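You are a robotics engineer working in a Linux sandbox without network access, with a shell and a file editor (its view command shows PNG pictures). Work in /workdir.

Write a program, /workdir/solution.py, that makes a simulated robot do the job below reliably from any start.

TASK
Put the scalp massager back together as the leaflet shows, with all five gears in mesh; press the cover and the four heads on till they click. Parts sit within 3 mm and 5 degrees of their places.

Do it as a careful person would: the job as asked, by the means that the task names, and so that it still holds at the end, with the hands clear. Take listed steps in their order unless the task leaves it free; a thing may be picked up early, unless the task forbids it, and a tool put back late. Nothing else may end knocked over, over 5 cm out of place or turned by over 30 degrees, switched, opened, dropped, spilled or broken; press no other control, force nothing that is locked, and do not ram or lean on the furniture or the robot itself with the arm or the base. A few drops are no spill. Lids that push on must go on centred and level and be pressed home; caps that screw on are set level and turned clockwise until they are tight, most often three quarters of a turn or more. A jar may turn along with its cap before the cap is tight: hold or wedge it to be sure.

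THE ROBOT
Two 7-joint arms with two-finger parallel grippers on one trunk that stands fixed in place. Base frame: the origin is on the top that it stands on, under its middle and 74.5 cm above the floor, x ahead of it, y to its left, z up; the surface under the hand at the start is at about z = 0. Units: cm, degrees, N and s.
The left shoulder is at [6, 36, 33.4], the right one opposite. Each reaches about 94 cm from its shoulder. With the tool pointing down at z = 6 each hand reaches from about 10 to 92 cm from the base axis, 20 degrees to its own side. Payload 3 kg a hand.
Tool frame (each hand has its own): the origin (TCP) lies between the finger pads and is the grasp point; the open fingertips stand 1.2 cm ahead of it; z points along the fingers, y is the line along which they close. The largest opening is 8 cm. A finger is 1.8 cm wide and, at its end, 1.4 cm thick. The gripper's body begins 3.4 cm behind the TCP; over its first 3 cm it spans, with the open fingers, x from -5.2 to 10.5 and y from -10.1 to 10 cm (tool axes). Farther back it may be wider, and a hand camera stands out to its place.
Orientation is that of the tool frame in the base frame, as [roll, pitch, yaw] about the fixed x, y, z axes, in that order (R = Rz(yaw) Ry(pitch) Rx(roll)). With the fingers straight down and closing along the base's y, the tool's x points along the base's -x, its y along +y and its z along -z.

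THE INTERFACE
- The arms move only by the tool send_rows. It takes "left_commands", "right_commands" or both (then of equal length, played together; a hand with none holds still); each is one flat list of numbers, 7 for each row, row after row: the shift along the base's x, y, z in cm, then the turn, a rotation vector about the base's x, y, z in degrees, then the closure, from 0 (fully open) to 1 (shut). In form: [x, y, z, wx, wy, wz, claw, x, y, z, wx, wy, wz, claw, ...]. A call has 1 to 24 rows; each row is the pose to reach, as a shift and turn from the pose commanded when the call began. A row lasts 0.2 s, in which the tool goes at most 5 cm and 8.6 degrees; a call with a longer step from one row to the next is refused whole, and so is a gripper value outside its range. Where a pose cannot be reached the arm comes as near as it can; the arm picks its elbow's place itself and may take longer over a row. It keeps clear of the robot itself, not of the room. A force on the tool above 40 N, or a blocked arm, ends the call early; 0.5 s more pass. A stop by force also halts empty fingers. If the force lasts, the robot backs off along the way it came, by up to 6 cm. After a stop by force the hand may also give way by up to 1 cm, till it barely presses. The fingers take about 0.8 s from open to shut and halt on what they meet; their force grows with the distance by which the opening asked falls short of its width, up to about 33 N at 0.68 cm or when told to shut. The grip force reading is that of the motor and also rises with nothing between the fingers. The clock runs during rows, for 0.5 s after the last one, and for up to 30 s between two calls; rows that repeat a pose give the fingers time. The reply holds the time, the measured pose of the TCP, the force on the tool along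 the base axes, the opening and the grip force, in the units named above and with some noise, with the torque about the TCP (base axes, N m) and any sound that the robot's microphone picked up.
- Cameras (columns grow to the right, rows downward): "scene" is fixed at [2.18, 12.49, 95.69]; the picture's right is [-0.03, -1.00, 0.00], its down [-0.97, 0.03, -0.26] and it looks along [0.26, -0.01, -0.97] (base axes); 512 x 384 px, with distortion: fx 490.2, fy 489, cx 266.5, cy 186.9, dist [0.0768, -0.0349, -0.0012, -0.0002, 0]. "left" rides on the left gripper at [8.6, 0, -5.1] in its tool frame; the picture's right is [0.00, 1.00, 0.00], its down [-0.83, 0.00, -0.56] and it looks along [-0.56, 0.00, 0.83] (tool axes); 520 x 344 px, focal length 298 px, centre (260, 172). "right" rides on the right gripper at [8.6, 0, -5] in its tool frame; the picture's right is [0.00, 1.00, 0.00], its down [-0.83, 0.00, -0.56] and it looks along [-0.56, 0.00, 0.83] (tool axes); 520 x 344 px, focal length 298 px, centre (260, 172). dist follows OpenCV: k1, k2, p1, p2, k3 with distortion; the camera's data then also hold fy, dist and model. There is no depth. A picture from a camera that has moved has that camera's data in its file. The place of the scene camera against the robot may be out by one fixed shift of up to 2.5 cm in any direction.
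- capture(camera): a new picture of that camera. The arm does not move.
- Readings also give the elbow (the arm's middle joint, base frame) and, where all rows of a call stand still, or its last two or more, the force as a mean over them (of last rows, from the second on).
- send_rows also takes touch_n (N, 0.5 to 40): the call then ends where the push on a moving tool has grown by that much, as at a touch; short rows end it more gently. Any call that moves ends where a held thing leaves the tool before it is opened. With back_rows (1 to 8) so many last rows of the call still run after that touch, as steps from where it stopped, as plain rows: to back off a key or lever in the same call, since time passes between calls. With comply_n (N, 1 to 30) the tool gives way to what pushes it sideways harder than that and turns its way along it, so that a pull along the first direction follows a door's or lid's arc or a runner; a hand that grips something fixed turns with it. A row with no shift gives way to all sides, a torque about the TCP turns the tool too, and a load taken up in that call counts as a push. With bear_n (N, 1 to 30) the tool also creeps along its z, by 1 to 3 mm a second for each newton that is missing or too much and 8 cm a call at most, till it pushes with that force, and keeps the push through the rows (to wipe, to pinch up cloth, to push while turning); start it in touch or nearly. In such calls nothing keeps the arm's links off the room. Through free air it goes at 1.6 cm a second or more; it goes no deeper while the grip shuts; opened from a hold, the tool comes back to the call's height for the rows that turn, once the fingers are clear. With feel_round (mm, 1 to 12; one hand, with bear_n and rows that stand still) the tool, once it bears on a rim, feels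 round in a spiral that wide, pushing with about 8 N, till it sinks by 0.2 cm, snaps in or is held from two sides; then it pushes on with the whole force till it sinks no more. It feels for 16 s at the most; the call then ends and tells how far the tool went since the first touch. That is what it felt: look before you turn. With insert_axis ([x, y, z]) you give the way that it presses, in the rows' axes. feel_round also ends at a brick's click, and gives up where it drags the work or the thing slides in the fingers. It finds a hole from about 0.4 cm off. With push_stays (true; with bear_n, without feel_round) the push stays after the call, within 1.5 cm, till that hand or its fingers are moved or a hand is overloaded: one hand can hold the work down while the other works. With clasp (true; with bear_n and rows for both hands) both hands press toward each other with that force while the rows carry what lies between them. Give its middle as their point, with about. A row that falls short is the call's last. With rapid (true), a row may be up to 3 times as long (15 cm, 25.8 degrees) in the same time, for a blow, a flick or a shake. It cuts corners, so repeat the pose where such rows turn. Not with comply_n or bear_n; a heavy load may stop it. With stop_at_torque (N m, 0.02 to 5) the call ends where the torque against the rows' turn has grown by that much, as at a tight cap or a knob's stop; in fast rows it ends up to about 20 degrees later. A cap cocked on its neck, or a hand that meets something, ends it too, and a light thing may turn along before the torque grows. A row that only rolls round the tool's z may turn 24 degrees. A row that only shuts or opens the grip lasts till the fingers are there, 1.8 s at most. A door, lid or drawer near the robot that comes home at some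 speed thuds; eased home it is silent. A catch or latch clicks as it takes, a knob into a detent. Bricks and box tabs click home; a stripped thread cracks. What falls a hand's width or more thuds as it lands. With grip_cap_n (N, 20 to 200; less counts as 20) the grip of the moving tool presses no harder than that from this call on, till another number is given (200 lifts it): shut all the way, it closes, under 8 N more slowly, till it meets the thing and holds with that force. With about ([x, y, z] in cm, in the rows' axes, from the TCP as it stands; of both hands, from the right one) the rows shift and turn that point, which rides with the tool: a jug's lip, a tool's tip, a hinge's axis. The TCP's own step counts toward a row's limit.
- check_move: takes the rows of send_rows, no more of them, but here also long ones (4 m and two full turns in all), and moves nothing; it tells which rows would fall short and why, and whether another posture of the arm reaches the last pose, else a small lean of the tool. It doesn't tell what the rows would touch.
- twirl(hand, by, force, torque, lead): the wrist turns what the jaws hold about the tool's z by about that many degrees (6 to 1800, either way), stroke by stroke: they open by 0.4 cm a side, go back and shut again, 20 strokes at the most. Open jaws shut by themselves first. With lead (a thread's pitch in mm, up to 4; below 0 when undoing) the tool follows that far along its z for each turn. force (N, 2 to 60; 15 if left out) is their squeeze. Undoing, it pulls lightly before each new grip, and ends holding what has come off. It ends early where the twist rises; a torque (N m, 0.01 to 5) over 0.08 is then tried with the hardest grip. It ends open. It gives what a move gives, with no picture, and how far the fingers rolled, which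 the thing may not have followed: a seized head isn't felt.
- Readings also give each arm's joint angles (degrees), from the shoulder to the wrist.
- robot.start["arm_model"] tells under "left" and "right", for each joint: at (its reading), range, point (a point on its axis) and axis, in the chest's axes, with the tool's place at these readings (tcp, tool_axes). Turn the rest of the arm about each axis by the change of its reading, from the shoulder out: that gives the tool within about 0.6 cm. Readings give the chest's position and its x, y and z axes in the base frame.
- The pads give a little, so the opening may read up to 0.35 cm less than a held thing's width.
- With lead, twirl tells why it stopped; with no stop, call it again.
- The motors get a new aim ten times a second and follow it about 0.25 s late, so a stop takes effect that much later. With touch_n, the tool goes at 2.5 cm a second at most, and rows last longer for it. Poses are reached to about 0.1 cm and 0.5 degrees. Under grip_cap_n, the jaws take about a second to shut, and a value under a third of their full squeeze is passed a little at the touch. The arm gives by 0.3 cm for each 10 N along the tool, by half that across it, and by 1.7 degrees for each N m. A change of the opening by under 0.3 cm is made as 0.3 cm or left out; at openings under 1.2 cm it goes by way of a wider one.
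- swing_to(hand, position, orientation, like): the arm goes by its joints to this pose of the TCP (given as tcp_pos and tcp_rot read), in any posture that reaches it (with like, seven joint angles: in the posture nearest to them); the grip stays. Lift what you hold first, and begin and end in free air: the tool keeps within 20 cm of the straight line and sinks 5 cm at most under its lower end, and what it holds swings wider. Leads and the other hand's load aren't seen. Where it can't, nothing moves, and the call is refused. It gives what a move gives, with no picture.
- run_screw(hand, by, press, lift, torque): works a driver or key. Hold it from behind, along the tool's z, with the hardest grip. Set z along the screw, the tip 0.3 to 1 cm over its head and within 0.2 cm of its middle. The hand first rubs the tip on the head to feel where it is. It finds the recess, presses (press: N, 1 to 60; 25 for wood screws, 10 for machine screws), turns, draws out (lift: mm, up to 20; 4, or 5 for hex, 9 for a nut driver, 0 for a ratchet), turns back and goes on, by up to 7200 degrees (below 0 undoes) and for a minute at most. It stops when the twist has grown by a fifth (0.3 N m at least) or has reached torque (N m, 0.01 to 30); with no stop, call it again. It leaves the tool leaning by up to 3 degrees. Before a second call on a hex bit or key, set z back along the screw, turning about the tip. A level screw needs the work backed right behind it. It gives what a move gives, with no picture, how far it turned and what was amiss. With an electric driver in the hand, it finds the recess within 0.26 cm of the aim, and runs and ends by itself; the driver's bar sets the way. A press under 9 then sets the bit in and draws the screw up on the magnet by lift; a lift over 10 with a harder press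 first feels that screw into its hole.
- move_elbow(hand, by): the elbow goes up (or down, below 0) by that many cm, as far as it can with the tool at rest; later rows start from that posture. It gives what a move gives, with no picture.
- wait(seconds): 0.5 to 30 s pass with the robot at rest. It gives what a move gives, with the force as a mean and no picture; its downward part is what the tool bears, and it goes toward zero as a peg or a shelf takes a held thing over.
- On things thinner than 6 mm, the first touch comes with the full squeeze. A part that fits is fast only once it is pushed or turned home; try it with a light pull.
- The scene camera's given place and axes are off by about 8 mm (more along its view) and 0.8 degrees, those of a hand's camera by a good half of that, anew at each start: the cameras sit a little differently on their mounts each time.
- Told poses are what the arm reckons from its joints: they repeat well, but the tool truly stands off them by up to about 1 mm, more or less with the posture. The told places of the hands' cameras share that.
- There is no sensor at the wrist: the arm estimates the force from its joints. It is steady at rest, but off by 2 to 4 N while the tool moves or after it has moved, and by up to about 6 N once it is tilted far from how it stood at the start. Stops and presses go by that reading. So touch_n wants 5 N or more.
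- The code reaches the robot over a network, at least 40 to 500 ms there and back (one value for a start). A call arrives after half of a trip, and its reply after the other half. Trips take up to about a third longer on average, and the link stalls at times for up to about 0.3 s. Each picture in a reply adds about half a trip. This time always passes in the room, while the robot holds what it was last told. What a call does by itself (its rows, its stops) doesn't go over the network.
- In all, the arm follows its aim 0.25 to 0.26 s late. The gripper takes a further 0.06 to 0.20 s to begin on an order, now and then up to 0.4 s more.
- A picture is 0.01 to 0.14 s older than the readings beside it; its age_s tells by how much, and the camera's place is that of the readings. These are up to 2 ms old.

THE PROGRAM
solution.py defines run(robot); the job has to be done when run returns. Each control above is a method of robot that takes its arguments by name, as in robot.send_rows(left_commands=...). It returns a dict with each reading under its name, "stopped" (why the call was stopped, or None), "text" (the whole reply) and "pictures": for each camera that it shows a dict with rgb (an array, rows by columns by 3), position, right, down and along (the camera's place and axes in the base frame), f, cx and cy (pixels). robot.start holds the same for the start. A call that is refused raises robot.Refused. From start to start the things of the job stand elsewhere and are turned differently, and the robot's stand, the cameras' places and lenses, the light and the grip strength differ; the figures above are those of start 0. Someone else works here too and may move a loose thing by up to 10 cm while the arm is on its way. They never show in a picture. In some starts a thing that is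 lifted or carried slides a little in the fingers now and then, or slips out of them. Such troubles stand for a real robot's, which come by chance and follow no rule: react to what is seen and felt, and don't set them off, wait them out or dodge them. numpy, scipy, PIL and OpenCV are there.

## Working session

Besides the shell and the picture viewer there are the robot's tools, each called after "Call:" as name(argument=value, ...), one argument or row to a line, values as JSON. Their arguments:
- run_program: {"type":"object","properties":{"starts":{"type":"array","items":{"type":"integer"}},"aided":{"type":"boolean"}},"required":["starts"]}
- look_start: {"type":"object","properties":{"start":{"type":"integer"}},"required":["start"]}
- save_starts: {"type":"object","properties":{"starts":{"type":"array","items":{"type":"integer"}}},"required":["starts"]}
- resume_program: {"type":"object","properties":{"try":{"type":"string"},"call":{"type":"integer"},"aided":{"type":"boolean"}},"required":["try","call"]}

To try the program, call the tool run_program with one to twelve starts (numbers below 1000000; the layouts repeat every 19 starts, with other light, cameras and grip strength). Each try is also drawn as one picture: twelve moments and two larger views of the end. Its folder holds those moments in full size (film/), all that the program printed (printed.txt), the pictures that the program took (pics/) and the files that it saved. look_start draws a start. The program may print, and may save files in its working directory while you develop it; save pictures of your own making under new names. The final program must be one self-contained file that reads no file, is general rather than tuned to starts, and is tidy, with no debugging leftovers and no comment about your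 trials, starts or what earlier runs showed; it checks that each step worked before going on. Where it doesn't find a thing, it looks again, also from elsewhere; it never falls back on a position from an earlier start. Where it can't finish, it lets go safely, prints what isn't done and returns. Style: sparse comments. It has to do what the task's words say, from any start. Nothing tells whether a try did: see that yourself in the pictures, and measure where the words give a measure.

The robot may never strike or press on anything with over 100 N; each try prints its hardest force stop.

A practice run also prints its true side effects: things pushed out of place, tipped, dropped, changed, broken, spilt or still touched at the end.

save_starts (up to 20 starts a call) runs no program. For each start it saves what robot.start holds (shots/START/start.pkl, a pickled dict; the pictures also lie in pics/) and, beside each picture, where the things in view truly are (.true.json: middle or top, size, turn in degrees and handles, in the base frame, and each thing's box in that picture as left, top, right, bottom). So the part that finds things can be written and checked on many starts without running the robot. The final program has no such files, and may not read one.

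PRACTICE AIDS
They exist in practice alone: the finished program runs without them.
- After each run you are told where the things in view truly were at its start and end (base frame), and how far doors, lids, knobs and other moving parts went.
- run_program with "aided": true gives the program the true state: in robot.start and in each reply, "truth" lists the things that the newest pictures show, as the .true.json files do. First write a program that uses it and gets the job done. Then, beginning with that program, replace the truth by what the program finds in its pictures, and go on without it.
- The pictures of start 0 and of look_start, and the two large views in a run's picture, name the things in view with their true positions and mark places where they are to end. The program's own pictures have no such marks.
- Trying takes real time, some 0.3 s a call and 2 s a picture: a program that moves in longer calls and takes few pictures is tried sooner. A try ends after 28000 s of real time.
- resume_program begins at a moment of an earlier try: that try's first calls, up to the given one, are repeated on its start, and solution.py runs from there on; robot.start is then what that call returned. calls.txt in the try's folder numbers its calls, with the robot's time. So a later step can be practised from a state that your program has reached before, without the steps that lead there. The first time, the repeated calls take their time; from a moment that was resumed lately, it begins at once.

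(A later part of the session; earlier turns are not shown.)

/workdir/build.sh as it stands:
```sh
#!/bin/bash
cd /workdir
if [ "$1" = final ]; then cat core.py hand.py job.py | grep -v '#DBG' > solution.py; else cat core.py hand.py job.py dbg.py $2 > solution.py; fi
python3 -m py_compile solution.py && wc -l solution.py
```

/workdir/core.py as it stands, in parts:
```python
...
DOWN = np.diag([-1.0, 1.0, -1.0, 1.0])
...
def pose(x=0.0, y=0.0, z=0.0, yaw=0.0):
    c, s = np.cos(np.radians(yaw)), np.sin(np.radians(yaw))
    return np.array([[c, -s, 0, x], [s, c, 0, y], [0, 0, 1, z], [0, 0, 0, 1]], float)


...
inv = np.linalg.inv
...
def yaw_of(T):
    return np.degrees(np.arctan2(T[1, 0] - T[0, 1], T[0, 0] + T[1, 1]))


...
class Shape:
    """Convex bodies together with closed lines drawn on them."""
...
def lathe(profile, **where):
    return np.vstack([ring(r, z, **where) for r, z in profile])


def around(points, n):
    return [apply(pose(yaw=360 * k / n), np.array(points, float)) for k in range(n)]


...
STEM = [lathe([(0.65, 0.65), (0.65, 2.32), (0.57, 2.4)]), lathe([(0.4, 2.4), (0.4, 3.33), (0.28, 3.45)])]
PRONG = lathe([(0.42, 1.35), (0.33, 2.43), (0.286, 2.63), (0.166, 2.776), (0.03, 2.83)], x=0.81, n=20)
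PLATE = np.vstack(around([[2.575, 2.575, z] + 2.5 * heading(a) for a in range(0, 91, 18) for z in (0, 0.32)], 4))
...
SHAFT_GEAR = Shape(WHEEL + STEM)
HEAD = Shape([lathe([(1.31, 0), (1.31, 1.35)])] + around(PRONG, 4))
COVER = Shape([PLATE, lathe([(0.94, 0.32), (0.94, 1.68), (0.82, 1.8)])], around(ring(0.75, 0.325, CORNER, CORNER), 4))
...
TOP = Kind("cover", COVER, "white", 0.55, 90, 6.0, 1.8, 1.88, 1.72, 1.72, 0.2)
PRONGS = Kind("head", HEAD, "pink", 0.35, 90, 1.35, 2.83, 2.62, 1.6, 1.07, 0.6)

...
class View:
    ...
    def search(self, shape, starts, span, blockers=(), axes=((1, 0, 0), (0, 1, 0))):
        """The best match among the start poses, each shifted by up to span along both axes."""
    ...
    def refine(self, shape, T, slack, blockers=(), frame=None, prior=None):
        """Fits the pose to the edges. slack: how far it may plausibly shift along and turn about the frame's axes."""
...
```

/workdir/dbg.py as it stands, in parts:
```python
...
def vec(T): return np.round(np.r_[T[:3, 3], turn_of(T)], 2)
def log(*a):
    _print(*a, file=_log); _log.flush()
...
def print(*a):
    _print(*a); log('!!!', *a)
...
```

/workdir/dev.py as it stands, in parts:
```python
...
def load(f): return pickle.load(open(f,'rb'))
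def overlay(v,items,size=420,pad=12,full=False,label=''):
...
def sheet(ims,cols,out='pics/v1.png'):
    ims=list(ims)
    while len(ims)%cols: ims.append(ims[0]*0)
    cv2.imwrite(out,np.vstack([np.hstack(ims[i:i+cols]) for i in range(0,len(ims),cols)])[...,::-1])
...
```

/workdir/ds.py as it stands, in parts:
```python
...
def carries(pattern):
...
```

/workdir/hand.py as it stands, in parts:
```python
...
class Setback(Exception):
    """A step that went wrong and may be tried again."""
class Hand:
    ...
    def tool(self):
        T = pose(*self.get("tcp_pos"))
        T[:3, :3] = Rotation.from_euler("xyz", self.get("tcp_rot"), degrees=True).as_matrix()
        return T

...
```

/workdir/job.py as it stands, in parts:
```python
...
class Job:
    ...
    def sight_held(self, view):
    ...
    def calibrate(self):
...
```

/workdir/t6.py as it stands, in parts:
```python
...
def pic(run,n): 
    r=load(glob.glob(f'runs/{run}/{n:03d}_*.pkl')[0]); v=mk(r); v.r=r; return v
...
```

```bash
cd /workdir && cat hand.py job.py dbg.py
```

```text
# ---------------------------------------------------------------- arms

class Setback(Exception):
    """A step that went wrong and may be tried again."""


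class Hand:
    def __init__(self, robot, side):
        self.robot, self.side = robot, side
        self.sign = 1 if side == "left" else -1
        self.reading = robot.start
        self.mount = inv(self.tool) @ told_pose(robot.start["pictures"][side])
        self.correction = None
        self.aim = self.tool
        self.closure = 0.0
        self.kind = None      # what it holds
        self.held = None      # the pose of that in the tool's frame
        self.snapped = False

    def get(self, name):
        return self.reading[f"{self.side}_{name}"]

    @property
    def tool(self):
        T = pose(*self.get("tcp_pos"))
        T[:3, :3] = Rotation.from_euler("xyz", self.get("tcp_rot"), degrees=True).as_matrix()
        return T

    @property
    def width(self):
        return self.get("gripper_width")

    @property
    def force(self):
        return np.array(self.get("contact_force"), float)

    def yaw(self, T):
        """The yaw of a tool pose, counted within the wrist's range."""
        return wrap(yaw_of(T @ DOWN) + 105 * self.sign) - 105 * self.sign

    def command(self, rows):
        return {f"{self.side}_commands": [float(v) for row in rows for v in (*row, self.closure)]}

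    def reaches(self, *poses):
        rows = [(*(T[:3, 3] - self.aim[:3, 3]), 0, 0, self.yaw(T) - self.yaw(self.aim)) for T in poses]
        return "short" not in self.robot.check_move(**self.command(rows))["text"]

    def send(self, poses, pushing=False, **options):
        """Runs the poses as rows; tells whether it came to the last one."""
        rows = [(*(T[:3, 3] - self.aim[:3, 3]), *turn_of(T @ inv(self.aim))) for T in poses]
        self.reading = self.robot.send_rows(**self.command(rows), **options)
        self.snapped |= any(sound in str(self.reading.get("heard")) for sound in ("snap", "click"))
        astray = "out of reach" in self.reading["text"] or (not pushing and distance(self.tool, poses[-1]) > 0.5)
        done = not (self.reading["stopped"] or astray)
        self.aim = poses[-1] if done else self.tool
        log_send(self, poses, options, done)  #DBG
        if self.kind and self.width < self.kind.width - 0.6:
            name, self.kind = self.kind.name, None
            raise Setback(f"the {name} slipped out of the fingers")
        return done

    def move(self, goal, speed=3.0, **options):
        """Straight to the pose, easing in and out; speed in cm per row."""
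        start = self.aim
        yaws = [self.yaw(T) for T in (start, goal)]
        leans = [turn_of(pose(yaw=-a) @ T @ DOWN) for a, T in zip(yaws, (start, goal))]
        shift = goal[:3, 3] - start[:3, 3]
        rows = max(norm(shift) / speed, (abs(yaws[1] - yaws[0]) + norm(leans[1] - leans[0])) / 8)
        weights = np.ones(int(np.ceil(rows)) + 1)
        weights[[0, -1]] = 0.5
        poses = [pose(*(start[:3, 3] + k * shift), yaws[0] + k * (yaws[1] - yaws[0]))
                 @ rigid([0, 0, 0], leans[0] + k * (leans[1] - leans[0])) @ DOWN
                 for k in [*np.cumsum(weights) / weights.sum(), 1.0]]
        return all(self.send(call, **options) for call in np.array_split(np.array(poses), (len(poses) + 23) // 24))

    def go(self, goal, speed=3.0, **options):
        if not self.move(goal, speed, **options):
            raise Setback(f"the {self.side} hand was held up on its way")

    def rise(self, z):
        for _ in range(3):
            if self.tool[2, 3] < z - 0.5:
                self.move(pose(z=z - self.aim[2, 3]) @ self.aim, 2.0)

    def travel(self, goal):
        self.rise(min(TRAVEL, goal[2, 3]))
        self.go(goal)

    def grip(self, width):
        self.kind = None
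        self.closure = 1 - width / 8
        self.send([self.aim] * 3, pushing=True)

    def look(self):
        picture = self.robot.capture(camera=self.side)["pictures"][self.side]
        view = View(picture, np.eye(4) if self.correction is None else self.correction)
        view.tool = view.told @ inv(self.mount)
        view.blockers = [(fingers(self.width), view.tool)]
        log_view(self, view)  #DBG
        return view


# ---------------------------------------------------------------- the job

LOOKOUTS = [(22, 15, 0), (25, 27, 10), (25, 2, -10), (30, 12, 0), (36, 15, 0)]
HULL = np.vstack([box([-3, 3], np.linspace(-10, 10, 11), [3.4]), box([-10.5, -8, -5.5, 5.2], [-2.5, 0, 2.5], [3.4])])


def clearance(tool, width, obstacles):
    """How far the hand keeps from upright cylinders, each given as x, y, radius and top."""
    half = width / 2
    tips = [box([-0.9, 0.9], [-half - y, half + y], [z]) for y, z in ((0, -1.2), (1.4, -1.2), (2.1, 1), (2.8, 3.4))]
    points = apply(tool @ DOWN, np.vstack([HULL, *tips]))
    gaps = [np.maximum(norm(points[:, :2] - [x, y], axis=1) - radius, points[:, 2] - top).min()
            for x, y, radius, top in obstacles]
    return min(gaps), points


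class Job:
    def __init__(self, robot):
        self.hands = [Hand(robot, "right"), Hand(robot, "left")]
        self.hand = self.hands[0]
        self.housing = None
        self.leaflet = None
        self.loose = []     # kind and pose of what lies about
        self.fitted = []    # kind and pose, in the housing's frame, of what is in place

    # ---- seeing

    @property
    def covered(self):
        return any(kind is TOP for kind, _ in self.fitted)

    @property
    def mark(self):
        return LID if self.covered else OPENING

    def built(self, housing, without=None):
        """What stands in and on the housing and may hide something."""
        return [(kind.shape, housing @ seat) for kind, seat in self.fitted if kind is not TOP and seat is not without]

    def survey(self, wanted):
        """Finds the housing and the loose parts, from several places if need be."""
        hand = self.hand
        housing, self.loose = None, []
        for x, y, yaw in LOOKOUTS:
            goal = upright([x, y, 28], yaw)
            hand.rise(TRAVEL)
            if not hand.reaches(goal) or not hand.move(goal):
                continue
            view = hand.look()
            if hand.kind:
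                view.blockers.append((hand.kind.shape, view.tool @ hand.held))
            if housing is None:
                housing = self.find_housing(view)
            if housing is None:
                continue
            self.housing = housing
            view.blockers += [(HOUSING, housing), *self.built(housing)]
            if self.leaflet is None:
                self.leaflet = view.white_wall(housing)
            for kind in (MOTOR, SHAFT, TOP, PRONGS):
                self.find_parts(view, kind)
            log('survey', vec(housing), 'leaflet', vec(self.leaflet), [(k.name[0], *T[:2, 3].round(1).tolist()) for k, T in self.loose])  #DBG
            if hand.kind or any(kind is wanted for kind, _ in self.loose):
                return
        raise Setback(f"no {'housing' if housing is None else wanted.name} is to be seen")

    def in_front(self, point):
        return self.leaflet is None or apply(inv(self.leaflet), np.append(point, 0))[0] < 0

    def find_housing(self, view):
        best, found = BODY.match, None
        for place in filter(self.in_front, view.blobs(TOP, BOARD + RIM) if self.covered else view.blobs(BODY, BOARD)):
            T, _ = view.locate(LID if self.covered else HOUSING, pose(*place, BOARD), 4, 90)
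            T, score = view.refine(self.mark, T, [1, 1, 0, 0, 0, 10], self.built(T))
            if score > best:
                best, found = score, T
        if found is None:
            return None
        before = 0 if self.housing is None else yaw_of(self.housing)
        return pose(*found[:3, 3], before + wrap(yaw_of(found) - before, 90))

    def find_parts(self, view, kind):
        for place in filter(self.in_front, view.blobs(kind, BOARD)):
            T, score = view.locate(kind.shape, pose(*place, BOARD), 1 + 0.3 * kind.radius, kind.period)
            others = [self.housing, *(P for _, P in self.loose)]
            if score > kind.match and min(norm(T[:2, 3] - P[:2, 3]) for P in others) > 2.5:
                self.loose.append((kind, T))

    def sight_housing(self, view):
        blockers = self.built(self.housing)
        if self.hand.kind:
            blockers.append((self.hand.kind.shape, view.tool @ self.hand.held))
        T, score = view.locate(self.mark, self.housing, 1.0, 0, blockers)
        log('   housing', vec(T), round(score, 2))  #DBG
        if score < (0.35 if self.covered else 0.6):
            raise Setback("the housing is not where it was")
        self.housing = T

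    def sight_held(self, view):
        hand = self.hand
        kind, before = hand.kind, view.tool @ hand.held
        turns = np.arange(-kind.period / 2, kind.period / 2, 5)
        start = view.search(kind.shape, [before @ pose(yaw=a) for a in turns], 0.5)
        T, score = view.refine(kind.shape, start, [0.5, 0.5, 0, 0, 0, 10], frame=start)
        free, better = view.refine(kind.shape, T, [0.5, 0.5, 0.5, 5, 5, 10], frame=T)  #DBG
        hand.held = inv(view.tool) @ T
        log('   held', vec(DOWN @ hand.held), round(score, 2), 'free', vec(inv(T) @ free), round(better, 2), 'w', hand.width)  #DBG
        if score < 0.7 * kind.match:
            raise Setback(f"the {kind.name} is not seen to sit well in the fingers")

    def calibrate(self):
        hand, views = self.hand, []
        for yaw, aside in ((0, 3), (0, -3), (70, 0), (140, 0)):
            yaw *= -hand.sign
            hand.travel(upright([*(self.housing[:2, 3] + aside * heading(yaw + 90)[:2]), TRAVEL], yaw))
            view = hand.look()
            view.blockers += self.built(self.housing)
            T = view.search(self.mark, [pose(z=z) @ self.housing for z in np.arange(-1.4, 1.5, 0.2)], 2)
            for _ in range(2):
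                T, score = view.refine(self.mark, T, [1, 1, 0.5, 0.5, 0.5, 10])
            if score < (0.4 if self.covered else 0.6):
                raise Setback("the housing is not where it was")
            views.append((view, T))
        correction, housing, error = calibrate(views, self.mark, pose(*T[:2, 3], self.housing[2, 3], yaw_of(T)))
        log('cal', hand.side, vec(correction), vec(housing), round(error, 2))  #DBG
        if error > 0.5 or norm(correction[:3, 3]) > 1.5:
            raise Setback("the views of the housing do not agree")
        hand.correction, self.housing = correction, housing

    # ---- arms

    def park(self, hand):
        hand.rise(TRAVEL)
        if hand.side == "left":
            hand.move(upright([40, 36, 30], 0))
        hand.move(upright([32, 58 if hand.side == "left" else -25, 35], 0))

    def clear_the_view(self):
        for hand in self.hands[::-1]:
            hand.rise(36)
            hand.move(upright([32, 58 if hand.side == "left" else 15, 36], 0))

    def use(self, hand):
        if hand is not self.hand:
            self.park(self.hand)
            self.hand = hand
            if hand.side == "left":
                hand.go(upright([40, 36, 30], 0))

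    # ---- taking a part

    def obstacles(self, without=None):
        top = RIM + 3.5 if self.covered else FLOOR + 3.5 if len(self.fitted) > 1 else RIM
        foot = self.housing[2, 3]
        return [(*self.housing[:2, 3], 6.0, foot + RIM + 0.3 * self.covered), (*self.housing[:2, 3], 4.6, foot + top),
                *((*T[:2, 3], kind.radius, T[2, 3] + kind.height) for kind, T in self.loose if T is not without)]

    def stance(self, hand, kind, seat):
        """The tool's yaw at the seat: the fingers close across the line to the middle."""
        across = 0 if kind is TOP else 135 if kind is MOTOR else -hand.sign * np.degrees(np.arctan2(seat[1, 3], seat[0, 3])) % 180
        return yaw_of(self.housing) - hand.sign * across

    def grasp_yaw(self, hand, kind, part, seat):
        """A yaw that the arm reaches and that keeps the hand clear, or None."""
        stance = self.stance(hand, kind, seat)
        ideal = stance + yaw_of(part) - yaw_of(self.housing @ seat)
        choices = []
        for turn in np.arange(0, 360, 7.5):
            tool = upright(part[:3, 3] + [0, 0, kind.grasp], ideal + turn)
            gap, points = clearance(tool, kind.width + 2, self.obstacles(part))
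            gap = min(gap, 1 - apply(inv(self.leaflet), points)[:, 0].max(), 1.5)
            mismatch = abs(wrap(turn, kind.period)) * (0.3 if kind is TOP else 0.03)
            if -35 < -hand.sign * hand.yaw(tool) < 230 and gap > 0:
                choices.append((mismatch + 0.002 * abs(hand.yaw(tool) - stance) - gap, hand.yaw(tool)))
        outward = part[:3, 3] - [6, 36 * hand.sign, part[2, 3]]
        for _, yaw in sorted(choices)[:16]:
            margins = [part[:3, 3] + k * outward / norm(outward) + [0, 0, kind.grasp] for k in (-0.7, 0.7)]
            if hand.reaches(upright([*part[:2, 3], TRAVEL], yaw), *(upright(p, yaw) for p in margins)):
                return yaw
        return None

    def fetch(self, kind, seat):
        parts = [T for k, T in self.loose if k is kind]
        if not parts:
            raise Setback(f"no {kind.name} is in sight")
        part = min(parts, key=lambda T: distance(T, self.housing))
        for hand in self.hands:
            self.use(hand)
            yaw = self.grasp_yaw(hand, kind, part, seat)
            if yaw is not None:
                break
        else:
            raise Setback(f"neither hand can get at the {kind.name}")
        if hand.correction is None:
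            self.calibrate()
        log(kind.name, hand.side, vec(part), 'yaw', round(yaw))  #DBG
        self.loose = [(k, T) for k, T in self.loose if T is not part]
        hand.closure = 1 - (kind.width + 2) / 8
        hand.travel(upright([*part[:2, 3], TRAVEL], yaw))
        for span, over in ((1.5, 2.6), (0.7, 0)):
            view = hand.look()
            found, score = view.locate(kind.shape, part, span, kind.period, [(HOUSING, self.housing)])
            log('   found', vec(found), round(score, 2))  #DBG
            if score < kind.match:
                raise Setback(f"the {kind.name} is not where it was")
            yaw += wrap(yaw_of(found) - yaw_of(part), kind.period)
            part = found
            goal = upright(part[:3, 3] + [0, 0, kind.grasp + over], yaw)
            lag = hand.aim[:3, 3] - view.tool[:3, 3] if over == 0 else np.zeros(3)
            hand.go(pose(*lag) @ goal, 0.5, touch_n=8)
        hand.grip(0)
        if abs(hand.width - kind.width + 0.12) > 0.25:
            hand.grip(kind.width + 2)
            raise Setback(f"the fingers did not close on the {kind.name}")
        view = hand.look()
        offset = inv(view.tool) @ part
        hand.kind, hand.held = kind, DOWN @ pose(-offset[0, 3], 0, -offset[2, 3], yaw_of(DOWN @ offset))
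        self.origin = part
        self.sight_held(view)

    # ---- fitting it

    def over_seat(self, seat, height):
        """The tool's pose that has the held part that high over the seat."""
        hand = self.hand
        target = pose(z=height) @ self.housing @ seat
        off = self.stance(hand, hand.kind, seat) - yaw_of(target @ inv(hand.held) @ DOWN)
        return target @ pose(yaw=off - wrap(off, hand.kind.period)) @ inv(hand.held)

    def hover(self, seat, height, tolerance):
        """Lines the held part up over its seat by sight; gives the tool's true pose there."""
        hand = self.hand
        lag = np.zeros(3)
        for _ in range(4):
            hand.go(pose(*lag) @ self.over_seat(seat, height), 2.5)
            view = hand.look()
            self.sight_held(view)
            self.sight_housing(view)
            goal = self.over_seat(seat, height)
            log('   hover', height, 'off', vec(pose(*-goal[:3, 3]) @ view.tool @ inv(goal) @ pose(*goal[:3, 3])))  #DBG
            if distance(goal, view.tool) < tolerance and norm(turn_of(goal @ inv(view.tool))) < 8 * tolerance:
                return view.tool
            lag = hand.aim[:3, 3] - view.tool[:3, 3]
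        raise Setback(f"the {hand.kind.name} could not be lined up")

    def wiggle(self, radius):
        """Circles under a light push, so that a part that stands on an edge finds its way."""
        hand = self.hand
        twist = 0 if hand.kind is PRONGS else 1.5 if hand.kind is TOP else 6
        hand.send([pose(*radius * np.sin(np.pi * t) * heading(900 * t)[:2], -0.3) @ hand.aim @ pose(yaw=twist * np.sin(4 * np.pi * t))
                   for t in np.linspace(0, 1, 22)], pushing=True)

    def press(self):
        hand = self.hand
        rest = hand.force
        for _ in range(25):
            push = hand.force - rest
            if hand.snapped or push[2] > 33:
                break
            hand.send([pose(*np.clip(0.01 * push[:2], -0.06, 0.06), -0.16) @ hand.aim] * 3, pushing=True)
        log('   press', push.round(1), hand.snapped, hand.tool[:3, 3].round(2))  #DBG
        if hand.snapped and push[2] < 30:
            hand.send([pose(z=-0.15) @ hand.aim] * 3, pushing=True)

    def insert(self, kind, seat):
        hand = self.hand
        hand.rise(self.over_seat(seat, kind.entry + 2.5)[2, 3])
        self.hover(seat, kind.entry + 2.5, 0.6)
        tool = self.hover(seat, kind.entry + 0.4, 0.25)
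        goal = self.over_seat(seat, 0)
        home = hand.tool[2, 3] + goal[2, 3] - tool[2, 3]
        hand.snapped = False
        base = hand.tool[:2, 3] + goal[:2, 3] - tool[:2, 3]  #DBG
        hand.go(pose(*(hand.aim[:3, 3] - tool[:3, 3])) @ pose(z=kind.entry + 0.2) @ goal, 0.5)
        for radius in (0.12, 0.2, 0.3, 0):
            hand.move(pose(z=home - 0.4 - hand.aim[2, 3]) @ hand.aim, 0.15, touch_n=6, pushing=True)
            log('   down', round(hand.tool[2, 3] - home, 2), 'off', (hand.tool[:2, 3] - base).round(2))  #DBG
            if hand.tool[2, 3] - home < kind.catch + 0.2:
                break
            if not radius:
                raise Setback(f"the {kind.name} does not go down")
            self.wiggle(radius)
        if kind.catch:
            self.press()
        hand.move(pose(*(hand.tool[:3, 3] - hand.aim[:3, 3])) @ hand.aim, pushing=True)
        if kind.catch and not hand.snapped:
            raise Setback(f"the {kind.name} did not click")
        hand.grip(kind.width + 0.6)
        hand.rise(TRAVEL)

    def inspect(self, kind, seat):
        """Checks by sight that the part sits in its place."""
        view = self.hand.look()
        blockers = self.built(self.housing) + ([] if kind.catch else [(WALL, self.housing)])
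        view.blockers.append((kind.shape, self.housing @ seat))
        if kind is not TOP:
            self.sight_housing(view)
        view.blockers.pop()
        T, _ = view.locate(kind.shape, self.housing @ seat, 0.6, kind.period, blockers)
        T, score = view.refine(kind.shape, T, [0.5, 0.5, 0.3, 3, 3, 10], blockers)
        off = inv(self.housing @ seat) @ T
        log('   inspect', vec(off), round(score, 2))  #DBG
        if score < kind.match or norm(off[:3, 3]) > 0.4 or tilt_of(off) > 5:
            raise Setback(f"the {kind.name} does not sit in its place")
        self.fitted.append((kind, seat @ pose(yaw=wrap(yaw_of(off), kind.period))))

    def seat(self, kind, corner):
        place = PITCH * heading(45 + 90 * corner)[:2]
        if kind is SHAFT:
            last, T = self.fitted[-1]
            return pose(*place, FLOOR, 15 - yaw_of(T) if last is MOTOR else yaw_of(T))
        return {MOTOR: pose(z=FLOOR), TOP: pose(z=RIM), PRONGS: pose(*place, RIM + 0.65)}[kind]

    def fit(self, kind, corner):
        fresh = self.housing is not None
        for _ in range(6):
            try:
                if not fresh:
                    if not self.hand.kind:
                        self.use(self.hands[0])
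                        self.hand.closure = 0.0
                    self.survey(kind)
                if self.hand.correction is None:
                    self.calibrate()
                seat = self.seat(kind, corner)
                if not self.hand.kind:
                    self.fetch(kind, seat)
                self.insert(kind, seat)
                self.inspect(kind, seat)
                return True
            except Setback as setback:
                print(f"Trying again: {setback}.")
                fresh = False
        return False


STEPS = [(MOTOR, 0), *((SHAFT, k) for k in range(4)), (TOP, 0), *((PRONGS, k) for k in range(4))]


def run(robot):
    job = Job(robot)
    job.clear_the_view()
    for done, (kind, corner) in enumerate(STEPS):
        if not job.fit(kind, corner):
            print("Not fitted:", ", ".join(kind.name for kind, _ in STEPS[done:]))
            break
    else:
        print("The massager is assembled.")
    job.park(job.hand)


import pickle, sys
np.set_printoptions(suppress=True, linewidth=220, precision=2)
_log = open('log.txt', 'w'); _n = [0, 0]
def vec(T): return np.round(np.r_[T[:3, 3], turn_of(T)], 2)
def log(*a):
    _print(*a, file=_log); _log.flush()
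_print = print
def print(*a):
    _print(*a); log('!!!', *a)
def log_send(h, poses, options, done):
    odd = [l[:130] for l in h.reading['text'].split('\n') if l.startswith(('heard', 'stopped')) or 'out of reach' in l]
    odd = [l for l in odd if 'as much as was asked' not in l]
    if odd or (not done and 'pushing' not in options and 'touch_n' not in options) or (not done and options.get('touch_n') == 8):
        log('   >', h.side, h.reading['clock'], 'at', h.tool[:3, 3], 'for', poses[-1][:3, 3], 'w', h.width, odd)
def log_view(h, v):
    _n[0] += 1; tag = sys._getframe(2).f_code.co_name
    pickle.dump(dict(rgb=v.rgb, told=v.told, tool=v.tool, C=np.eye(4) if h.correction is None else h.correction, w=h.width,
                     kind=h.kind and h.kind.name, held=h.held), open(f'{_n[0]:03d}_{tag}.pkl', 'wb'))
    log(f'  [{_n[0]} {tag} t={h.reading["clock"]}]')
```

```bash
cd /workdir && cat ds.py t8.py t4.py an.py dev.py sh1.py && ls runs | tail -20 && ls runs/018* | head -40
```

```text
from t6 import *
import re
def nums(s): return [float(x) for x in re.findall(r'-?\d+\.?\d*(?:e-?\d+)?',s)]
def carries(pattern):
    out=[]
    for f in sorted(glob.glob(f'runs/{pattern}*/log.txt')):
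        run=f.split('/')[1]; c=None
        for l in open(f):
            t=l.strip()
            m=re.match(r'(motor gear|shaft gear|cover|head) (right|left)',t)
            if m: c=dict(run=run,kind=K[m[1]],pre=[],held=[],insp=[]); out.append(c)
            if t.startswith('['): n=int(t[1:].split()[0])
            if c is None: continue
            if t.startswith('found'): q=nums(t); c['pre'].append((n,pose(*q[:3],q[5])))
            if t.startswith('held'): c['held'].append(n)
            if t.startswith('housing'): q=nums(t); c['H']=pose(*q[:3],q[5])
            if t.startswith('inspect'): c['insp'].append(n)
    return [c for c in out if len(c['held'])>1]
from ds import *
from scipy.optimize import least_squares
cs=[c for c in carries('01[78]') if c['kind'] is PRONGS]
# joint model fit on pre-grasp views and held views
def model(p):
    rb,rt,h,ch,x0,x1,r0,r1,top=p
    t=top-2.83
    pr=np.vstack([ring(r,z,x=x,n=20) for r,z,x in ((r0,h,x0),(r1,2.43+t,x1),(r1*.866,2.63+t,x1),(r1*.5,2.776+t,x1),(.03,top,x1))])
    return Shape([lathe([(rb-ch,0),(rb,ch),(rt,h)])]+around(pr,4))
p=np.array([1.31,1.31,1.35,.02,.81,.81,.42,.33,2.83])
items=[]
for c in cs[::2]:
    n,T=c['pre'][-1]; v=pic(c['run'],n); items.append([v,T])
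    v=pic(c['run'],c['held'][0]); Tg=inv(v.tool)@T; v=pic(c['run'],c['held'][1]); items.append([v,v.tool@Tg])
from scipy.spatial import cKDTree
for it in range(5):
    sh=model(p); A=[];b=[]; sc=[]
    for I in items:
        v=I[0]; T,s=v.refine(sh,I[1],[1,1,.05,0,0,10]); I[1]=T; sc.append(s)
        pts,nr,_=v.contour(sh,T); tg,w=v.edges(pts,nr,2.5); uv=v.project(pts); r=((tg-uv)*nr).sum(1)
        J=[]
        for k in range(len(p)):
            q=p.copy(); q[k]+=.02
            if (k,it) not in globals().setdefault('cache',{}): cache[k,it]=model(q)
            u2=v.project(v.contour(cache[k,it],T,spacing=.5)[0]); j=cKDTree(u2).query(uv)[1]; J.append(np.clip(((u2[j]-uv)*nr).sum(1),-1.2,1.2)/.02)
        J=np.array(J).T; loc=apply(inv(T),pts)
        P=np.array([((v.project(apply(T@pose(*d),loc))-uv)*nr).sum(1)/.01 for d in .01*np.eye(4)]).T
        W=np.sqrt(w/(1+(r/1.0)**2))[:,None]; J=J*W;P=P*W;r=r*W[:,0]
        P=np.vstack([P,[0,0,1/.02,0]]);J=np.vstack([J,np.zeros(len(p))]);r=np.append(r,-(0)/.02)
        Q=np.eye(len(r))-P@np.linalg.pinv(P); A.append(Q@J); b.append(Q@r)
    A=np.vstack(A+[np.eye(len(p))*20]);b=np.concatenate(b+[np.zeros(len(p))]); d=np.linalg.lstsq(A,b,rcond=None)[0]; print(np.mean(sc[::2]).round(3),np.mean(sc[1::2]).round(3),p,b.std().round(3)); p=p+d; p[3]=max(p[3],.01)
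print(p)
from core import *
from dev import *
import json,sys
def mk(r):
    T=r['told']; v=View(dict(rgb=r['rgb'],position=T[:3,3],right=T[:3,0],down=T[:3,1],along=T[:3,2],f=F,cx=260,cy=172),r['C']); v.tool=r['tool']; v.blockers=[(fingers(r['w']),v.tool)]; return v
F=json.load(open('runs/010_start0/pics/000_right.json'))['f']
if __name__=='__main__':
  for k in (1,3,4,5,6,7,8,9,10,11):
    tr=load(f'shots/{k}/start.pkl')['truth'] if 'truth' in load(f'shots/{k}/start.pkl') else json.load(open(glob.glob(f'shots/{k}/pics/*scene.true.json')[0]))
    v=mk(load(f'runs/016_start{k}/00{sys.argv[1]}_survey.pkl')); out=[]; t=time.time()
    for kind in (BODY,MOTOR,SHAFT,TOP,PRONGS):
        res=[]
        for p in v.blobs(kind,BOARD):
            T,s=v.locate(kind.shape,pose(*p,BOARD),1+.3*kind.radius,kind.period); res.append((round(s,2),int(T[0,3])))
        out.append(kind.name[:2]+' '+' '.join(f'{s}@{x}' for s,x in sorted(res)[::-1][:7])+f' n{len(res)}')
    print(k,' | '.join(out),round(time.time()-t,1))
import sys,re,glob,numpy as np
def nums(s): return [float(x) for x in re.findall(r'-?\d+\.?\d*(?:e-?\d+)?',s)]
for d in sys.argv[1:]:
  for f in sorted(glob.glob(f'runs/{d}*/log.txt')):
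    L=open(f).read().split('\n'); out=[]; cur='';pic='';mins={};last=None;downs=[];press=[]
    for i,l in enumerate(L):
        t=re.sub(' +',' ',l.strip())
        if t.startswith('['): pic=t; continue
        if re.match(r'(motor gear|shaft gear|cover|head) (right|left)',t): cur=t[0]; last=None; downs.append(cur+('L' if 'left' in t else ''))
        if t.startswith('!!!') and 'assembled' not in t: out.append(f'   {pic} {t}  <- {re.sub(" +"," ",L[i-1].strip())[:150]}')
        if t.startswith('>') and 'snap' not in t and 'left the tool' not in t: out.append('   '+t[:200])
        if t.startswith('cal'): out.append('   '+t)
        for key in ('found','held','housing','inspect'):
            if t.startswith(key):
                n=nums(t); k=key[:3]+cur; mins[k]=min(mins.get(k,9),n[6])
                if key=='held':
                    if last is not None and (abs((n[5]-last[5]+45)%90-45)>3 or np.abs(np.array(n[:3])-last[:3]).max()>.15) or abs(n[9])>.2 or max(abs(n[10]),abs(n[11]))>3.5: out.append(f'   {pic} {cur} slid {t} | was {last and last[:6]}')
                    last=n
                if key=='inspect' and (max(map(abs,n[:3]))>.2 or abs(n[5])>3): out.append(f'   {pic} {cur} {t}')
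        if t.startswith('down'): downs[-1]+=' %.2f'%nums(t)[0]
        if t.startswith('press'): downs[-1]+=' F%d'%nums(t)[2]
    print(f.split('/')[1],'|'.join(downs)); print('   min',' '.join(f'{k}{v}' for k,v in sorted(mins.items()))); print('\n'.join(out))
import pickle, glob, time, numpy as np, cv2
from scipy.spatial.transform import Rotation
np.set_printoptions(suppress=True,linewidth=200,precision=3)
def load(f): return pickle.load(open(f,'rb'))
def overlay(v,items,size=420,pad=12,full=False,label=''):
    uvs=[v.project(v.contour(sh,T,bl,spacing=2.5)[0]) for sh,T,bl in items]
    uv=np.vstack(uvs+[np.zeros((0,2))])
    if full or len(uv)==0: c=np.array([260,172]); k=260
    else: c=(uv.min(0)+uv.max(0))/2; k=(uv.max(0)-uv.min(0)).max()/2+pad
    g=np.linspace(k,-k,size); X,Y=np.meshgrid(g+c[0],g+c[1])
    im=cv2.remap(v.rgb,X.astype(np.float32),Y.astype(np.float32),cv2.INTER_CUBIC).astype(float)
    im=np.clip(im/np.percentile(im,99.8)*255,0,255).astype(np.uint8)
    for u,col in zip(uvs,[(0,255,0),(0,120,255),(255,255,0),(255,0,255)]*9):
        for p in (k-(u-c))/(2*k)*(size-1): cv2.circle(im,(int(round(p[0])),int(round(p[1]))),1 if k<100 else 0,col,-1)
    cv2.putText(im,label,(3,14),0,.45,(255,255,0),1)
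    return im
def sheet(ims,cols,out='pics/v1.png'):
    ims=list(ims)
    while len(ims)%cols: ims.append(ims[0]*0)
    cv2.imwrite(out,np.vstack([np.hstack(ims[i:i+cols]) for i in range(0,len(ims),cols)])[...,::-1])
def vec(T): return np.r_[T[:3,3],Rotation.from_matrix(T[:3,:3]).as_rotvec(degrees=True)]
import sys,glob,pickle,cv2,numpy as np
d=sys.argv[1]; ids=sys.argv[3:]; cols=int(sys.argv[2]); ims=[]
for i in ids:
    f=glob.glob(f'{d}/{int(i):03d}_*.pkl')[0]; r=pickle.load(open(f,'rb')); im=r['rgb'][::-1,::-1]
    im=cv2.resize(np.ascontiguousarray(im[0:260,110:410]),None,fx=1.4,fy=1.4,interpolation=cv2.INTER_CUBIC)
    cv2.putText(im,f.split('/')[-1],(3,14),0,.5,(255,255,0),1); ims.append(im)
while len(ims)%cols: ims.append(ims[0]*0)
cv2.imwrite('pics/v1.png',np.vstack([np.hstack(ims[i:i+cols]) for i in range(0,len(ims),cols)])[...,::-1])
014_start0
015_start0
016_start1
016_start10
016_start11
016_start3
016_start4
016_start5
016_start6
016_start7
016_start8
016_start9
017_start0
017_start1
018_start1
018_start2
018_start3
018_start4
018_start5
018_start6
runs/018_start1:
001_survey.pkl
002_calibrate.pkl
003_calibrate.pkl
004_calibrate.pkl
005_calibrate.pkl
006_fetch.pkl
007_fetch.pkl
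008_fetch.pkl
009_hover.pkl
010_hover.pkl
011_inspect.pkl
012_fetch.pkl
013_fetch.pkl
014_survey.pkl
015_fetch.pkl
016_fetch.pkl
017_fetch.pkl
018_hover.pkl
019_hover.pkl
020_inspect.pkl
021_fetch.pkl
022_fetch.pkl
023_fetch.pkl
024_hover.pkl
025_hover.pkl
026_inspect.pkl
027_fetch.pkl
028_fetch.pkl
029_fetch.pkl
030_hover.pkl
031_hover.pkl
032_inspect.pkl
033_calibrate.pkl
034_calibrate.pkl
035_calibrate.pkl
036_calibrate.pkl
037_fetch.pkl
038_fetch.pkl
039_fetch.pkl
```

View /workdir/start0/pics/000_scene.png

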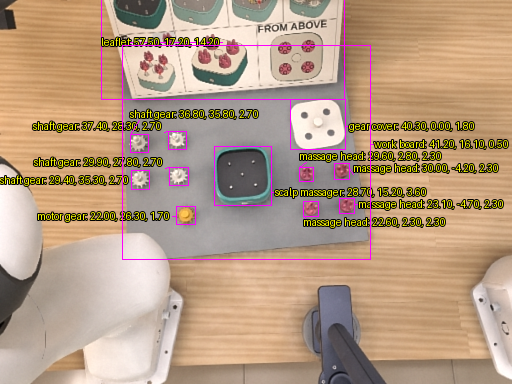

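```bash
cd /workdir && export OMP_NUM_THREADS=1 OPENBLAS_NUM_THREADS=1 && cat t6.py | head -20 && python3 - <<'E'
import re
s=open('core.py').read()
s=s.replace("PRONG = lathe([(0.42, 1.35), (0.33, 2.43), (0.286, 2.63), (0.166, 2.776), (0.03, 2.83)], x=0.81, n=20)","PRONG = lathe([(0.41, 1.4), (0.325, 2.49), (0.28, 2.69), (0.163, 2.836), (0.03, 2.89)], x=0.8, n=20)")
s=s.replace("HEAD = Shape([lathe([(1.31, 0), (1.31, 1.35)])] + around(PRONG, 4))","HEAD = Shape([lathe([(1.26, 0), (1.306, 0.05), (1.26, 1.4)])] + around(PRONG, 4))")
s=s.replace('0.35, 90, 1.35, 2.83, 2.62','0.35, 90, 1.35, 2.89, 2.62')
open('core.py','w').write(s)
E
python3 - <<'E'
import json,glob
for t in json.load(open(glob.glob('/workdir/shots/1/pics/*scene.true.json')[0]))[:13]: print(t)
E
```

```text
from t4 import *
K={k.name:k for k in (MOTOR,SHAFT,TOP,PRONGS)}
def pic(run,n): 
    r=load(glob.glob(f'runs/{run}/{n:03d}_*.pkl')[0]); v=mk(r); v.r=r; return v
if __name__=='__main__':
  ims=[]
  for run,n,p in (('018_start1',13,(37.4,26.9,.95,-1)),('018_start2',19,(44.1,27.5,.95,22))):
    v=pic(run,n); ims.append(overlay(v,[(SHAFT_GEAR,pose(*p),[])],size=520,full=True))
  v=pic('018_start2',46); ims.append(overlay(v,[(COVER,v.tool@DOWN@pose(-.11,-.14,-1.73,4.37),[])],size=520,full=True))
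  sheet([i[80:440] for i in ims],3)Traceback (most recent call last):
  File "<stdin>", line 2, in <module>
KeyError: slice(None, 13, None)
```

```bash
cd /workdir && export OMP_NUM_THREADS=1 OPENBLAS_NUM_THREADS=1 && cat > t9.py <<'E'
from ds import *
name=sys.argv[1]; cs=[c for c in carries(sys.argv[2]) if c['kind'].name[0]==name]
for c in cs:
    k=c['kind']; v=pic(c['run'],c['held'][0]); off=inv(v.tool)@c['pre'][-1][1]
    h0=DOWN@pose(-off[0,3],0,-off[2,3],yaw_of(DOWN@off)); row=f"{c['run'][4:]} {c['held'][0]:3d}"
    for n in c['held'][:3]:
        v=pic(c['run'],n); B=v.tool@h0
        st=v.search(k.shape,[B@pose(z=z,yaw=a) for a in np.arange(-k.period/2,k.period/2,5) for z in (0,)],.5)
        T,s=v.refine(k.shape,st,[.5,.5,0,0,0,10],frame=st)
        T,s=v.refine(k.shape,T,[.5,.5,0,0,0,10],frame=T)
        F_,s2=v.refine(k.shape,T,[.5,.5,.5,0,0,10],frame=T)
        d=vec(inv(B)@T); e=vec(inv(B)@F_)
        row+=f" | {d[0]:5.2f} {d[1]:5.2f} {d[5]:5.1f} s{s:.2f} z{e[2]:5.2f} {s2:.2f}"
    print(row)
E
python3 t9.py h '01[78]' ; python3 t9.py c '01[78]'
```

```text
start0  44 |  0.07 -0.08  -0.1 s0.57 z-0.09 0.59 |  0.06 -0.08   0.3 s0.70 z-0.09 0.72 |  0.06 -0.08   0.2 s0.65 z-0.10 0.67
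start0  50 | -0.07 -0.06  -0.1 s0.50 z-0.05 0.50 | -0.07 -0.05   0.2 s0.69 z-0.06 0.70 | -0.07 -0.06   0.3 s0.64 z-0.06 0.65
start0  56 | -0.05 -0.04   0.4 s0.54 z-0.08 0.56 | -0.06 -0.04   0.1 s0.63 z-0.07 0.62 | -0.06 -0.05   0.2 s0.61 z-0.07 0.61
start1  51 | -0.06  0.00   0.4 s0.54 z-0.02 0.53 | -0.06  0.00   1.0 s0.76 z-0.03 0.76 | -0.06  0.01   1.1 s0.71 z-0.02 0.71
start1  58 | -0.09 -0.01   0.5 s0.63 z-0.02 0.62 | -0.09 -0.02   0.6 s0.79 z-0.04 0.78 | -0.09 -0.02   0.6 s0.74 z-0.03 0.73
start1  64 | -0.07 -0.01   1.8 s0.58 z-0.01 0.59 | -0.08 -0.01   2.0 s0.64 z-0.02 0.63 | -0.08 -0.01   2.2 s0.63 z-0.03 0.63
start1  70 |  0.04 -0.10   0.7 s0.54 z-0.08 0.55 |  0.03 -0.09   0.2 s0.64 z-0.06 0.66 |  0.03 -0.09   0.5 s0.63 z-0.07 0.66
start2  51 | -0.01 -0.09  -0.0 s0.55 z-0.04 0.55 | -0.01 -0.09  -0.2 s0.69 z-0.04 0.71 | -0.01 -0.10  -0.1 s0.67 z-0.04 0.68
start2  57 | -0.01 -0.07   0.2 s0.61 z-0.03 0.62 | -0.01 -0.07   0.0 s0.70 z-0.04 0.70 | -0.01 -0.07   0.1 s0.66 z-0.04 0.67
start2  63 | -0.03 -0.12   0.1 s0.52 z-0.07 0.54 | -0.03 -0.12   0.3 s0.67 z-0.05 0.68 | -0.03 -0.12   0.4 s0.67 z-0.05 0.68
start2  69 |  0.07  0.02  -0.0 s0.63 z-0.03 0.64 |  0.07  0.03  -0.3 s0.66 z-0.02 0.67 |  0.07  0.03  -0.2 s0.66 z-0.04 0.67
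start3  48 | -0.05 -0.04   0.2 s0.64 z-0.02 0.64 | -0.06 -0.04   0.1 s0.73 z-0.02 0.72 | -0.06 -0.04   0.1 s0.74 z-0.02 0.73
start3  54 | -0.07 -0.06  -0.0 s0.62 z-0.02 0.63 | -0.07 -0.05  -0.1 s0.76 z-0.02 0.77 | -0.07 -0.05  -0.1 s0.74 z-0.01 0.75
start3  60 | -0.05 -0.04   0.1 s0.63 z-0.01 0.64 | -0.06 -0.05   0.3 s0.72 z 0.00 0.71 | -0.06 -0.04   0.2 s0.70 z 0.00 0.69
start3  66 |  0.08 -0.10  -0.4 s0.67 z-0.03 0.69 |  0.08 -0.10  -0.4 s0.73 z-0.02 0.75 |  0.08 -0.10  -0.3 s0.72 z-0.02 0.72
start4  48 | -0.07  0.00   0.2 s0.53 z 0.03 0.54 | -0.08  0.00   0.3 s0.74 z-0.00 0.73 | -0.08  0.00   0.2 s0.69 z-0.00 0.69
start4  54 | -0.09  0.02   0.6 s0.59 z-0.01 0.56 | -0.09  0.01   0.5 s0.71 z-0.03 0.71 | -0.09  0.01   0.5 s0.70 z-0.03 0.69
start4  60 | -0.09  0.01   0.1 s0.61 z-0.02 0.61 | -0.09  0.01   0.3 s0.67 z-0.02 0.67 | -0.10  0.01   0.8 s0.67 z-0.02 0.68
start4  66 |  0.02 -0.07   0.4 s0.62 z 0.01 0.61 |  0.01 -0.07   0.6 s0.70 z 0.05 0.69 |  0.01 -0.07   1.4 s0.66 z-0.02 0.64
start5  48 | -0.10  0.02   0.3 s0.65 z 0.00 0.65 | -0.10  0.02   0.3 s0.75 z 0.02 0.75 | -0.10  0.02   0.1 s0.76 z 0.02 0.76
start5  54 | -0.08  0.07  -0.5 s0.67 z 0.06 0.65 | -0.08  0.08  -0.5 s0.73 z 0.05 0.73 | -0.08  0.07  -0.5 s0.71 z 0.06 0.72
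start5  60 | -0.04  0.12  -0.6 s0.67 z 0.05 0.67 | -0.05  0.12  -0.3 s0.69 z 0.05 0.68 | -0.04  0.12  -0.4 s0.68 z 0.06 0.68
start5  66 | -0.04 -0.12   0.1 s0.71 z-0.02 0.70 | -0.05 -0.11  -0.2 s0.74 z-0.02 0.73 | -0.05 -0.11  -0.1 s0.75 z-0.02 0.75
start6  44 |  0.05  0.00  -0.4 s0.62 z 0.00 0.62 |  0.05  0.00  -0.2 s0.71 z 0.02 0.71 |  0.05  0.00  -0.2 s0.69 z 0.02 0.68
start6  50 | -0.04 -0.10  -0.6 s0.65 z-0.04 0.64 | -0.05 -0.09  -0.5 s0.71 z-0.04 0.72 | -0.05 -0.10  -0.4 s0.71 z-0.04 0.71
start6  56 | -0.04 -0.07  -0.2 s0.66 z-0.02 0.65 | -0.04 -0.07  -0.5 s0.72 z-0.02 0.72 | -0.04 -0.07  -0.2 s0.70 z-0.02 0.70
start6  62 |  0.08 -0.04  -0.0 s0.65 z-0.04 0.65 |  0.08 -0.03  -0.0 s0.68 z-0.04 0.69 |  0.08 -0.03   0.2 s0.68 z-0.04 0.68
start0  38 | -0.00  0.01   0.0 s0.81 z-0.01 0.81 | -0.08 -0.07   3.6 s0.54 z-0.12 0.69 | -0.08 -0.07   3.8 s0.57 z-0.13 0.75
start1  45 | -0.01  0.05  -0.1 s0.83 z-0.01 0.83 | -0.01  0.05  -0.1 s0.72 z-0.01 0.73 | -0.01  0.06  -0.1 s0.75 z-0.01 0.76
start2  45 |  0.04 -0.05  -0.0 s0.76 z 0.01 0.76 | -0.05 -0.14   4.1 s0.51 z-0.15 0.73 | -0.05  0.07   4.1 s0.51 z-0.04 0.54
start3  42 | -0.01  0.04   0.0 s0.78 z 0.04 0.75 | -0.02  0.03  -0.1 s0.80 z 0.03 0.78 | -0.02  0.03  -0.1 s0.83 z 0.03 0.81
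start4  38 |  0.02  0.12  -0.1 s0.78 z 0.04 0.76 |  0.01  0.11  -0.2 s0.76 z 0.02 0.75 |  0.01  0.11  -0.2 s0.80 z 0.02 0.79
start5  42 | -0.01  0.11   0.0 s0.77 z 0.02 0.76 | -0.02  0.11  -0.0 s0.76 z 0.01 0.76 | -0.01  0.11  -0.0 s0.80 z 0.00 0.80
start6  38 |  0.01 -0.02  -0.1 s0.80 z 0.01 0.79 |  0.01 -0.01   0.1 s0.73 z 0.01 0.72 |  0.00 -0.02  -0.1 s0.74 z 0.01 0.74
```

```bash
cd /workdir && export OMP_NUM_THREADS=1 OPENBLAS_NUM_THREADS=1 && cat > t10.py <<'E'
from ds import *
ims=[]
for run,ns in (('017_start0',(38,39,40)),('018_start2',(45,46,47))):
    h0=pic(run,ns[1]).r['held']
    for n in ns:
        v=pic(run,n); B=v.tool@h0
        st=v.search(COVER,[B@pose(z=z,yaw=a) for a in np.arange(-10,10,2.5) for z in (0,-.2,-.4)],.5)
        for _ in range(3): st,s=v.refine(COVER,st,[.5,.5,.5,5,5,10],frame=st)
        print(run,n,vec(inv(B)@st),round(s,2),v.r['w'], 'yaw tool',round(yaw_of(v.tool@DOWN)))
        if n!=ns[2]: ims.append(overlay(v,[(COVER,st,[])],size=400))
sheet(ims,4)
E
python3 t10.py; python3 an.py 017 018 | grep slid | cut -c1-220
```

```text
017_start0 38 [ 0.02   0.009 -0.006 -0.157 -0.303 -0.079] 0.81 1.75 yaw tool 8
017_start0 39 [ 0.028  0.024 -0.144 -0.138 -0.415  3.586] 0.72 1.73 yaw tool 4
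017_start0 40 [ 0.027  0.022 -0.139 -0.115 -0.489  3.609] 0.77 1.73 yaw tool 0
018_start2 45 [-0.018 -0.007  0.012 -0.016  0.25   0.023] 0.76 1.74 yaw tool 4
018_start2 46 [-0.017 -0.001 -0.146  0.064  0.116  4.175] 0.73 1.74 yaw tool -3
018_start2 47 [-0.019 -0.005 -0.148  0.077  0.184  4.156] 0.76 1.74 yaw tool -6
   [39 hover t=260.0] c slid held [-0.1 -0.07 -1.72 -0. -0. 3.91] 0.54 free [ 0.09 0.07 -0.08 -0.53 -0.65 -0.29] 0.62 w 1.73 | was [-0.02, 0.01, -1.72, -0.0, -0.0, 0.26]
   [53 hover t=326.2] h slid held [ 0.02 0.02 -1.66 -0. 0. -45.76] 0.69 free [-0.08 -0.01 -0.03 -0.57 2.32 1.27] 0.71 w 2.51 | was [-0.01, 0.06, -1.66, -0.0, 0.0, -41.63]
   [46 hover t=265.7] c slid held [-0.11 -0.14 -1.73 -0. 0. 4.37] 0.51 free [ 0.06 0.08 -0.1 -0.41 -0.11 -0.23] 0.65 w 1.74 | was [-0.02, -0.05, -1.73, -0.0, 0.0, 0.23]
```

View /workdir/pics/v1.png

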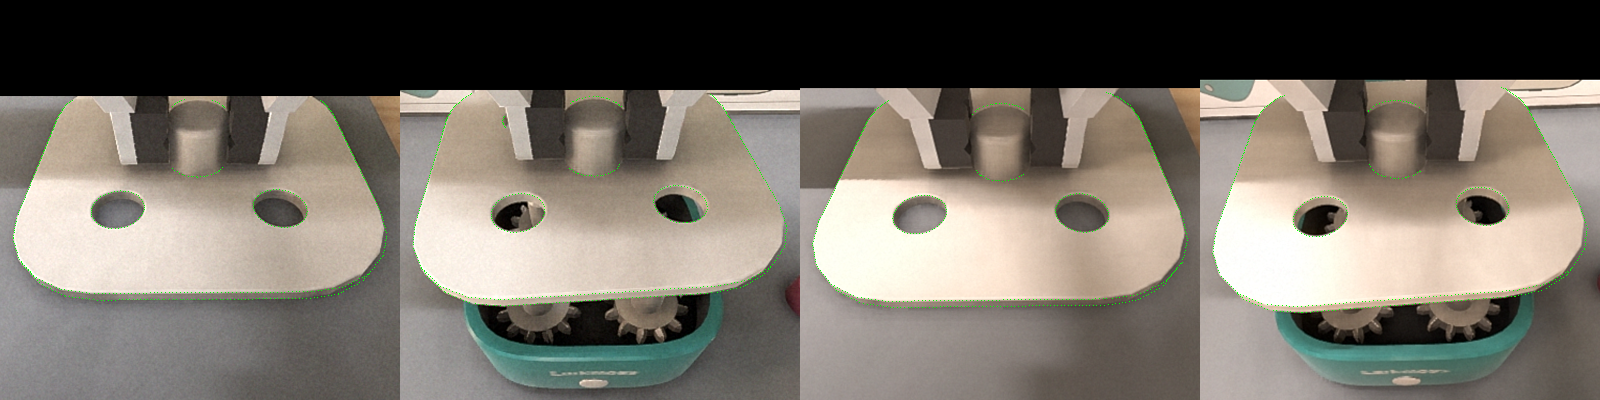

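```bash
cd /workdir && export OMP_NUM_THREADS=1 OPENBLAS_NUM_THREADS=1 && python3 - <<'E'
s=open('job.py').read()
a=s.index("    def sight_held(self, view):"); b=s.index("    def calibrate(self):")
s=s[:a]+'''    def sight_held(self, view):
        """Follows the part in the fingers: it may have turned, sunk or tilted."""
        hand = self.hand
        kind, before = hand.kind, view.tool @ hand.held
        turns = np.arange(-kind.period / 2, kind.period / 2, 5)
        best = -1.0
        for depths, slack, doubt in (([0], [0.5, 0.5, 0, 0, 0, 10], 0), ([-0.15, -0.4, -0.7], [0.5, 0.5, 0.5, 0, 0, 10], 0.05),
                                     ([0, -0.3], [0.5, 0.5, 0.5, 10, 10, 10], 0.12)):
            T = view.search(kind.shape, [before @ pose(z=z, yaw=a) for a in turns for z in depths], 0.5)
            for _ in range(2):
                T, score = view.refine(kind.shape, T, slack, frame=T)
            log('     try', vec(inv(before) @ T), round(score, 2))  #DBG
            if score - doubt > best:
                best, hand.held = score - doubt, inv(view.tool) @ T
        log('   held', vec(DOWN @ hand.held), round(best, 2), 'w', hand.width)  #DBG
        if best < 0.7 * kind.match:
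            raise Setback(f"the {kind.name} is not seen to sit well in the fingers")

'''+s[b:]
open('job.py','w').write(s)
s=open('an.py').read()
s=s.replace(" or abs(n[9])>.2 or max(abs(n[10]),abs(n[11]))>3.5"," or max(abs(n[3]),abs(n[4]))>1").replace("max()>.15)","max()>.08)")
open('an.py','w').write(s)
E
./build.sh
```

```text
882 solution.py
```

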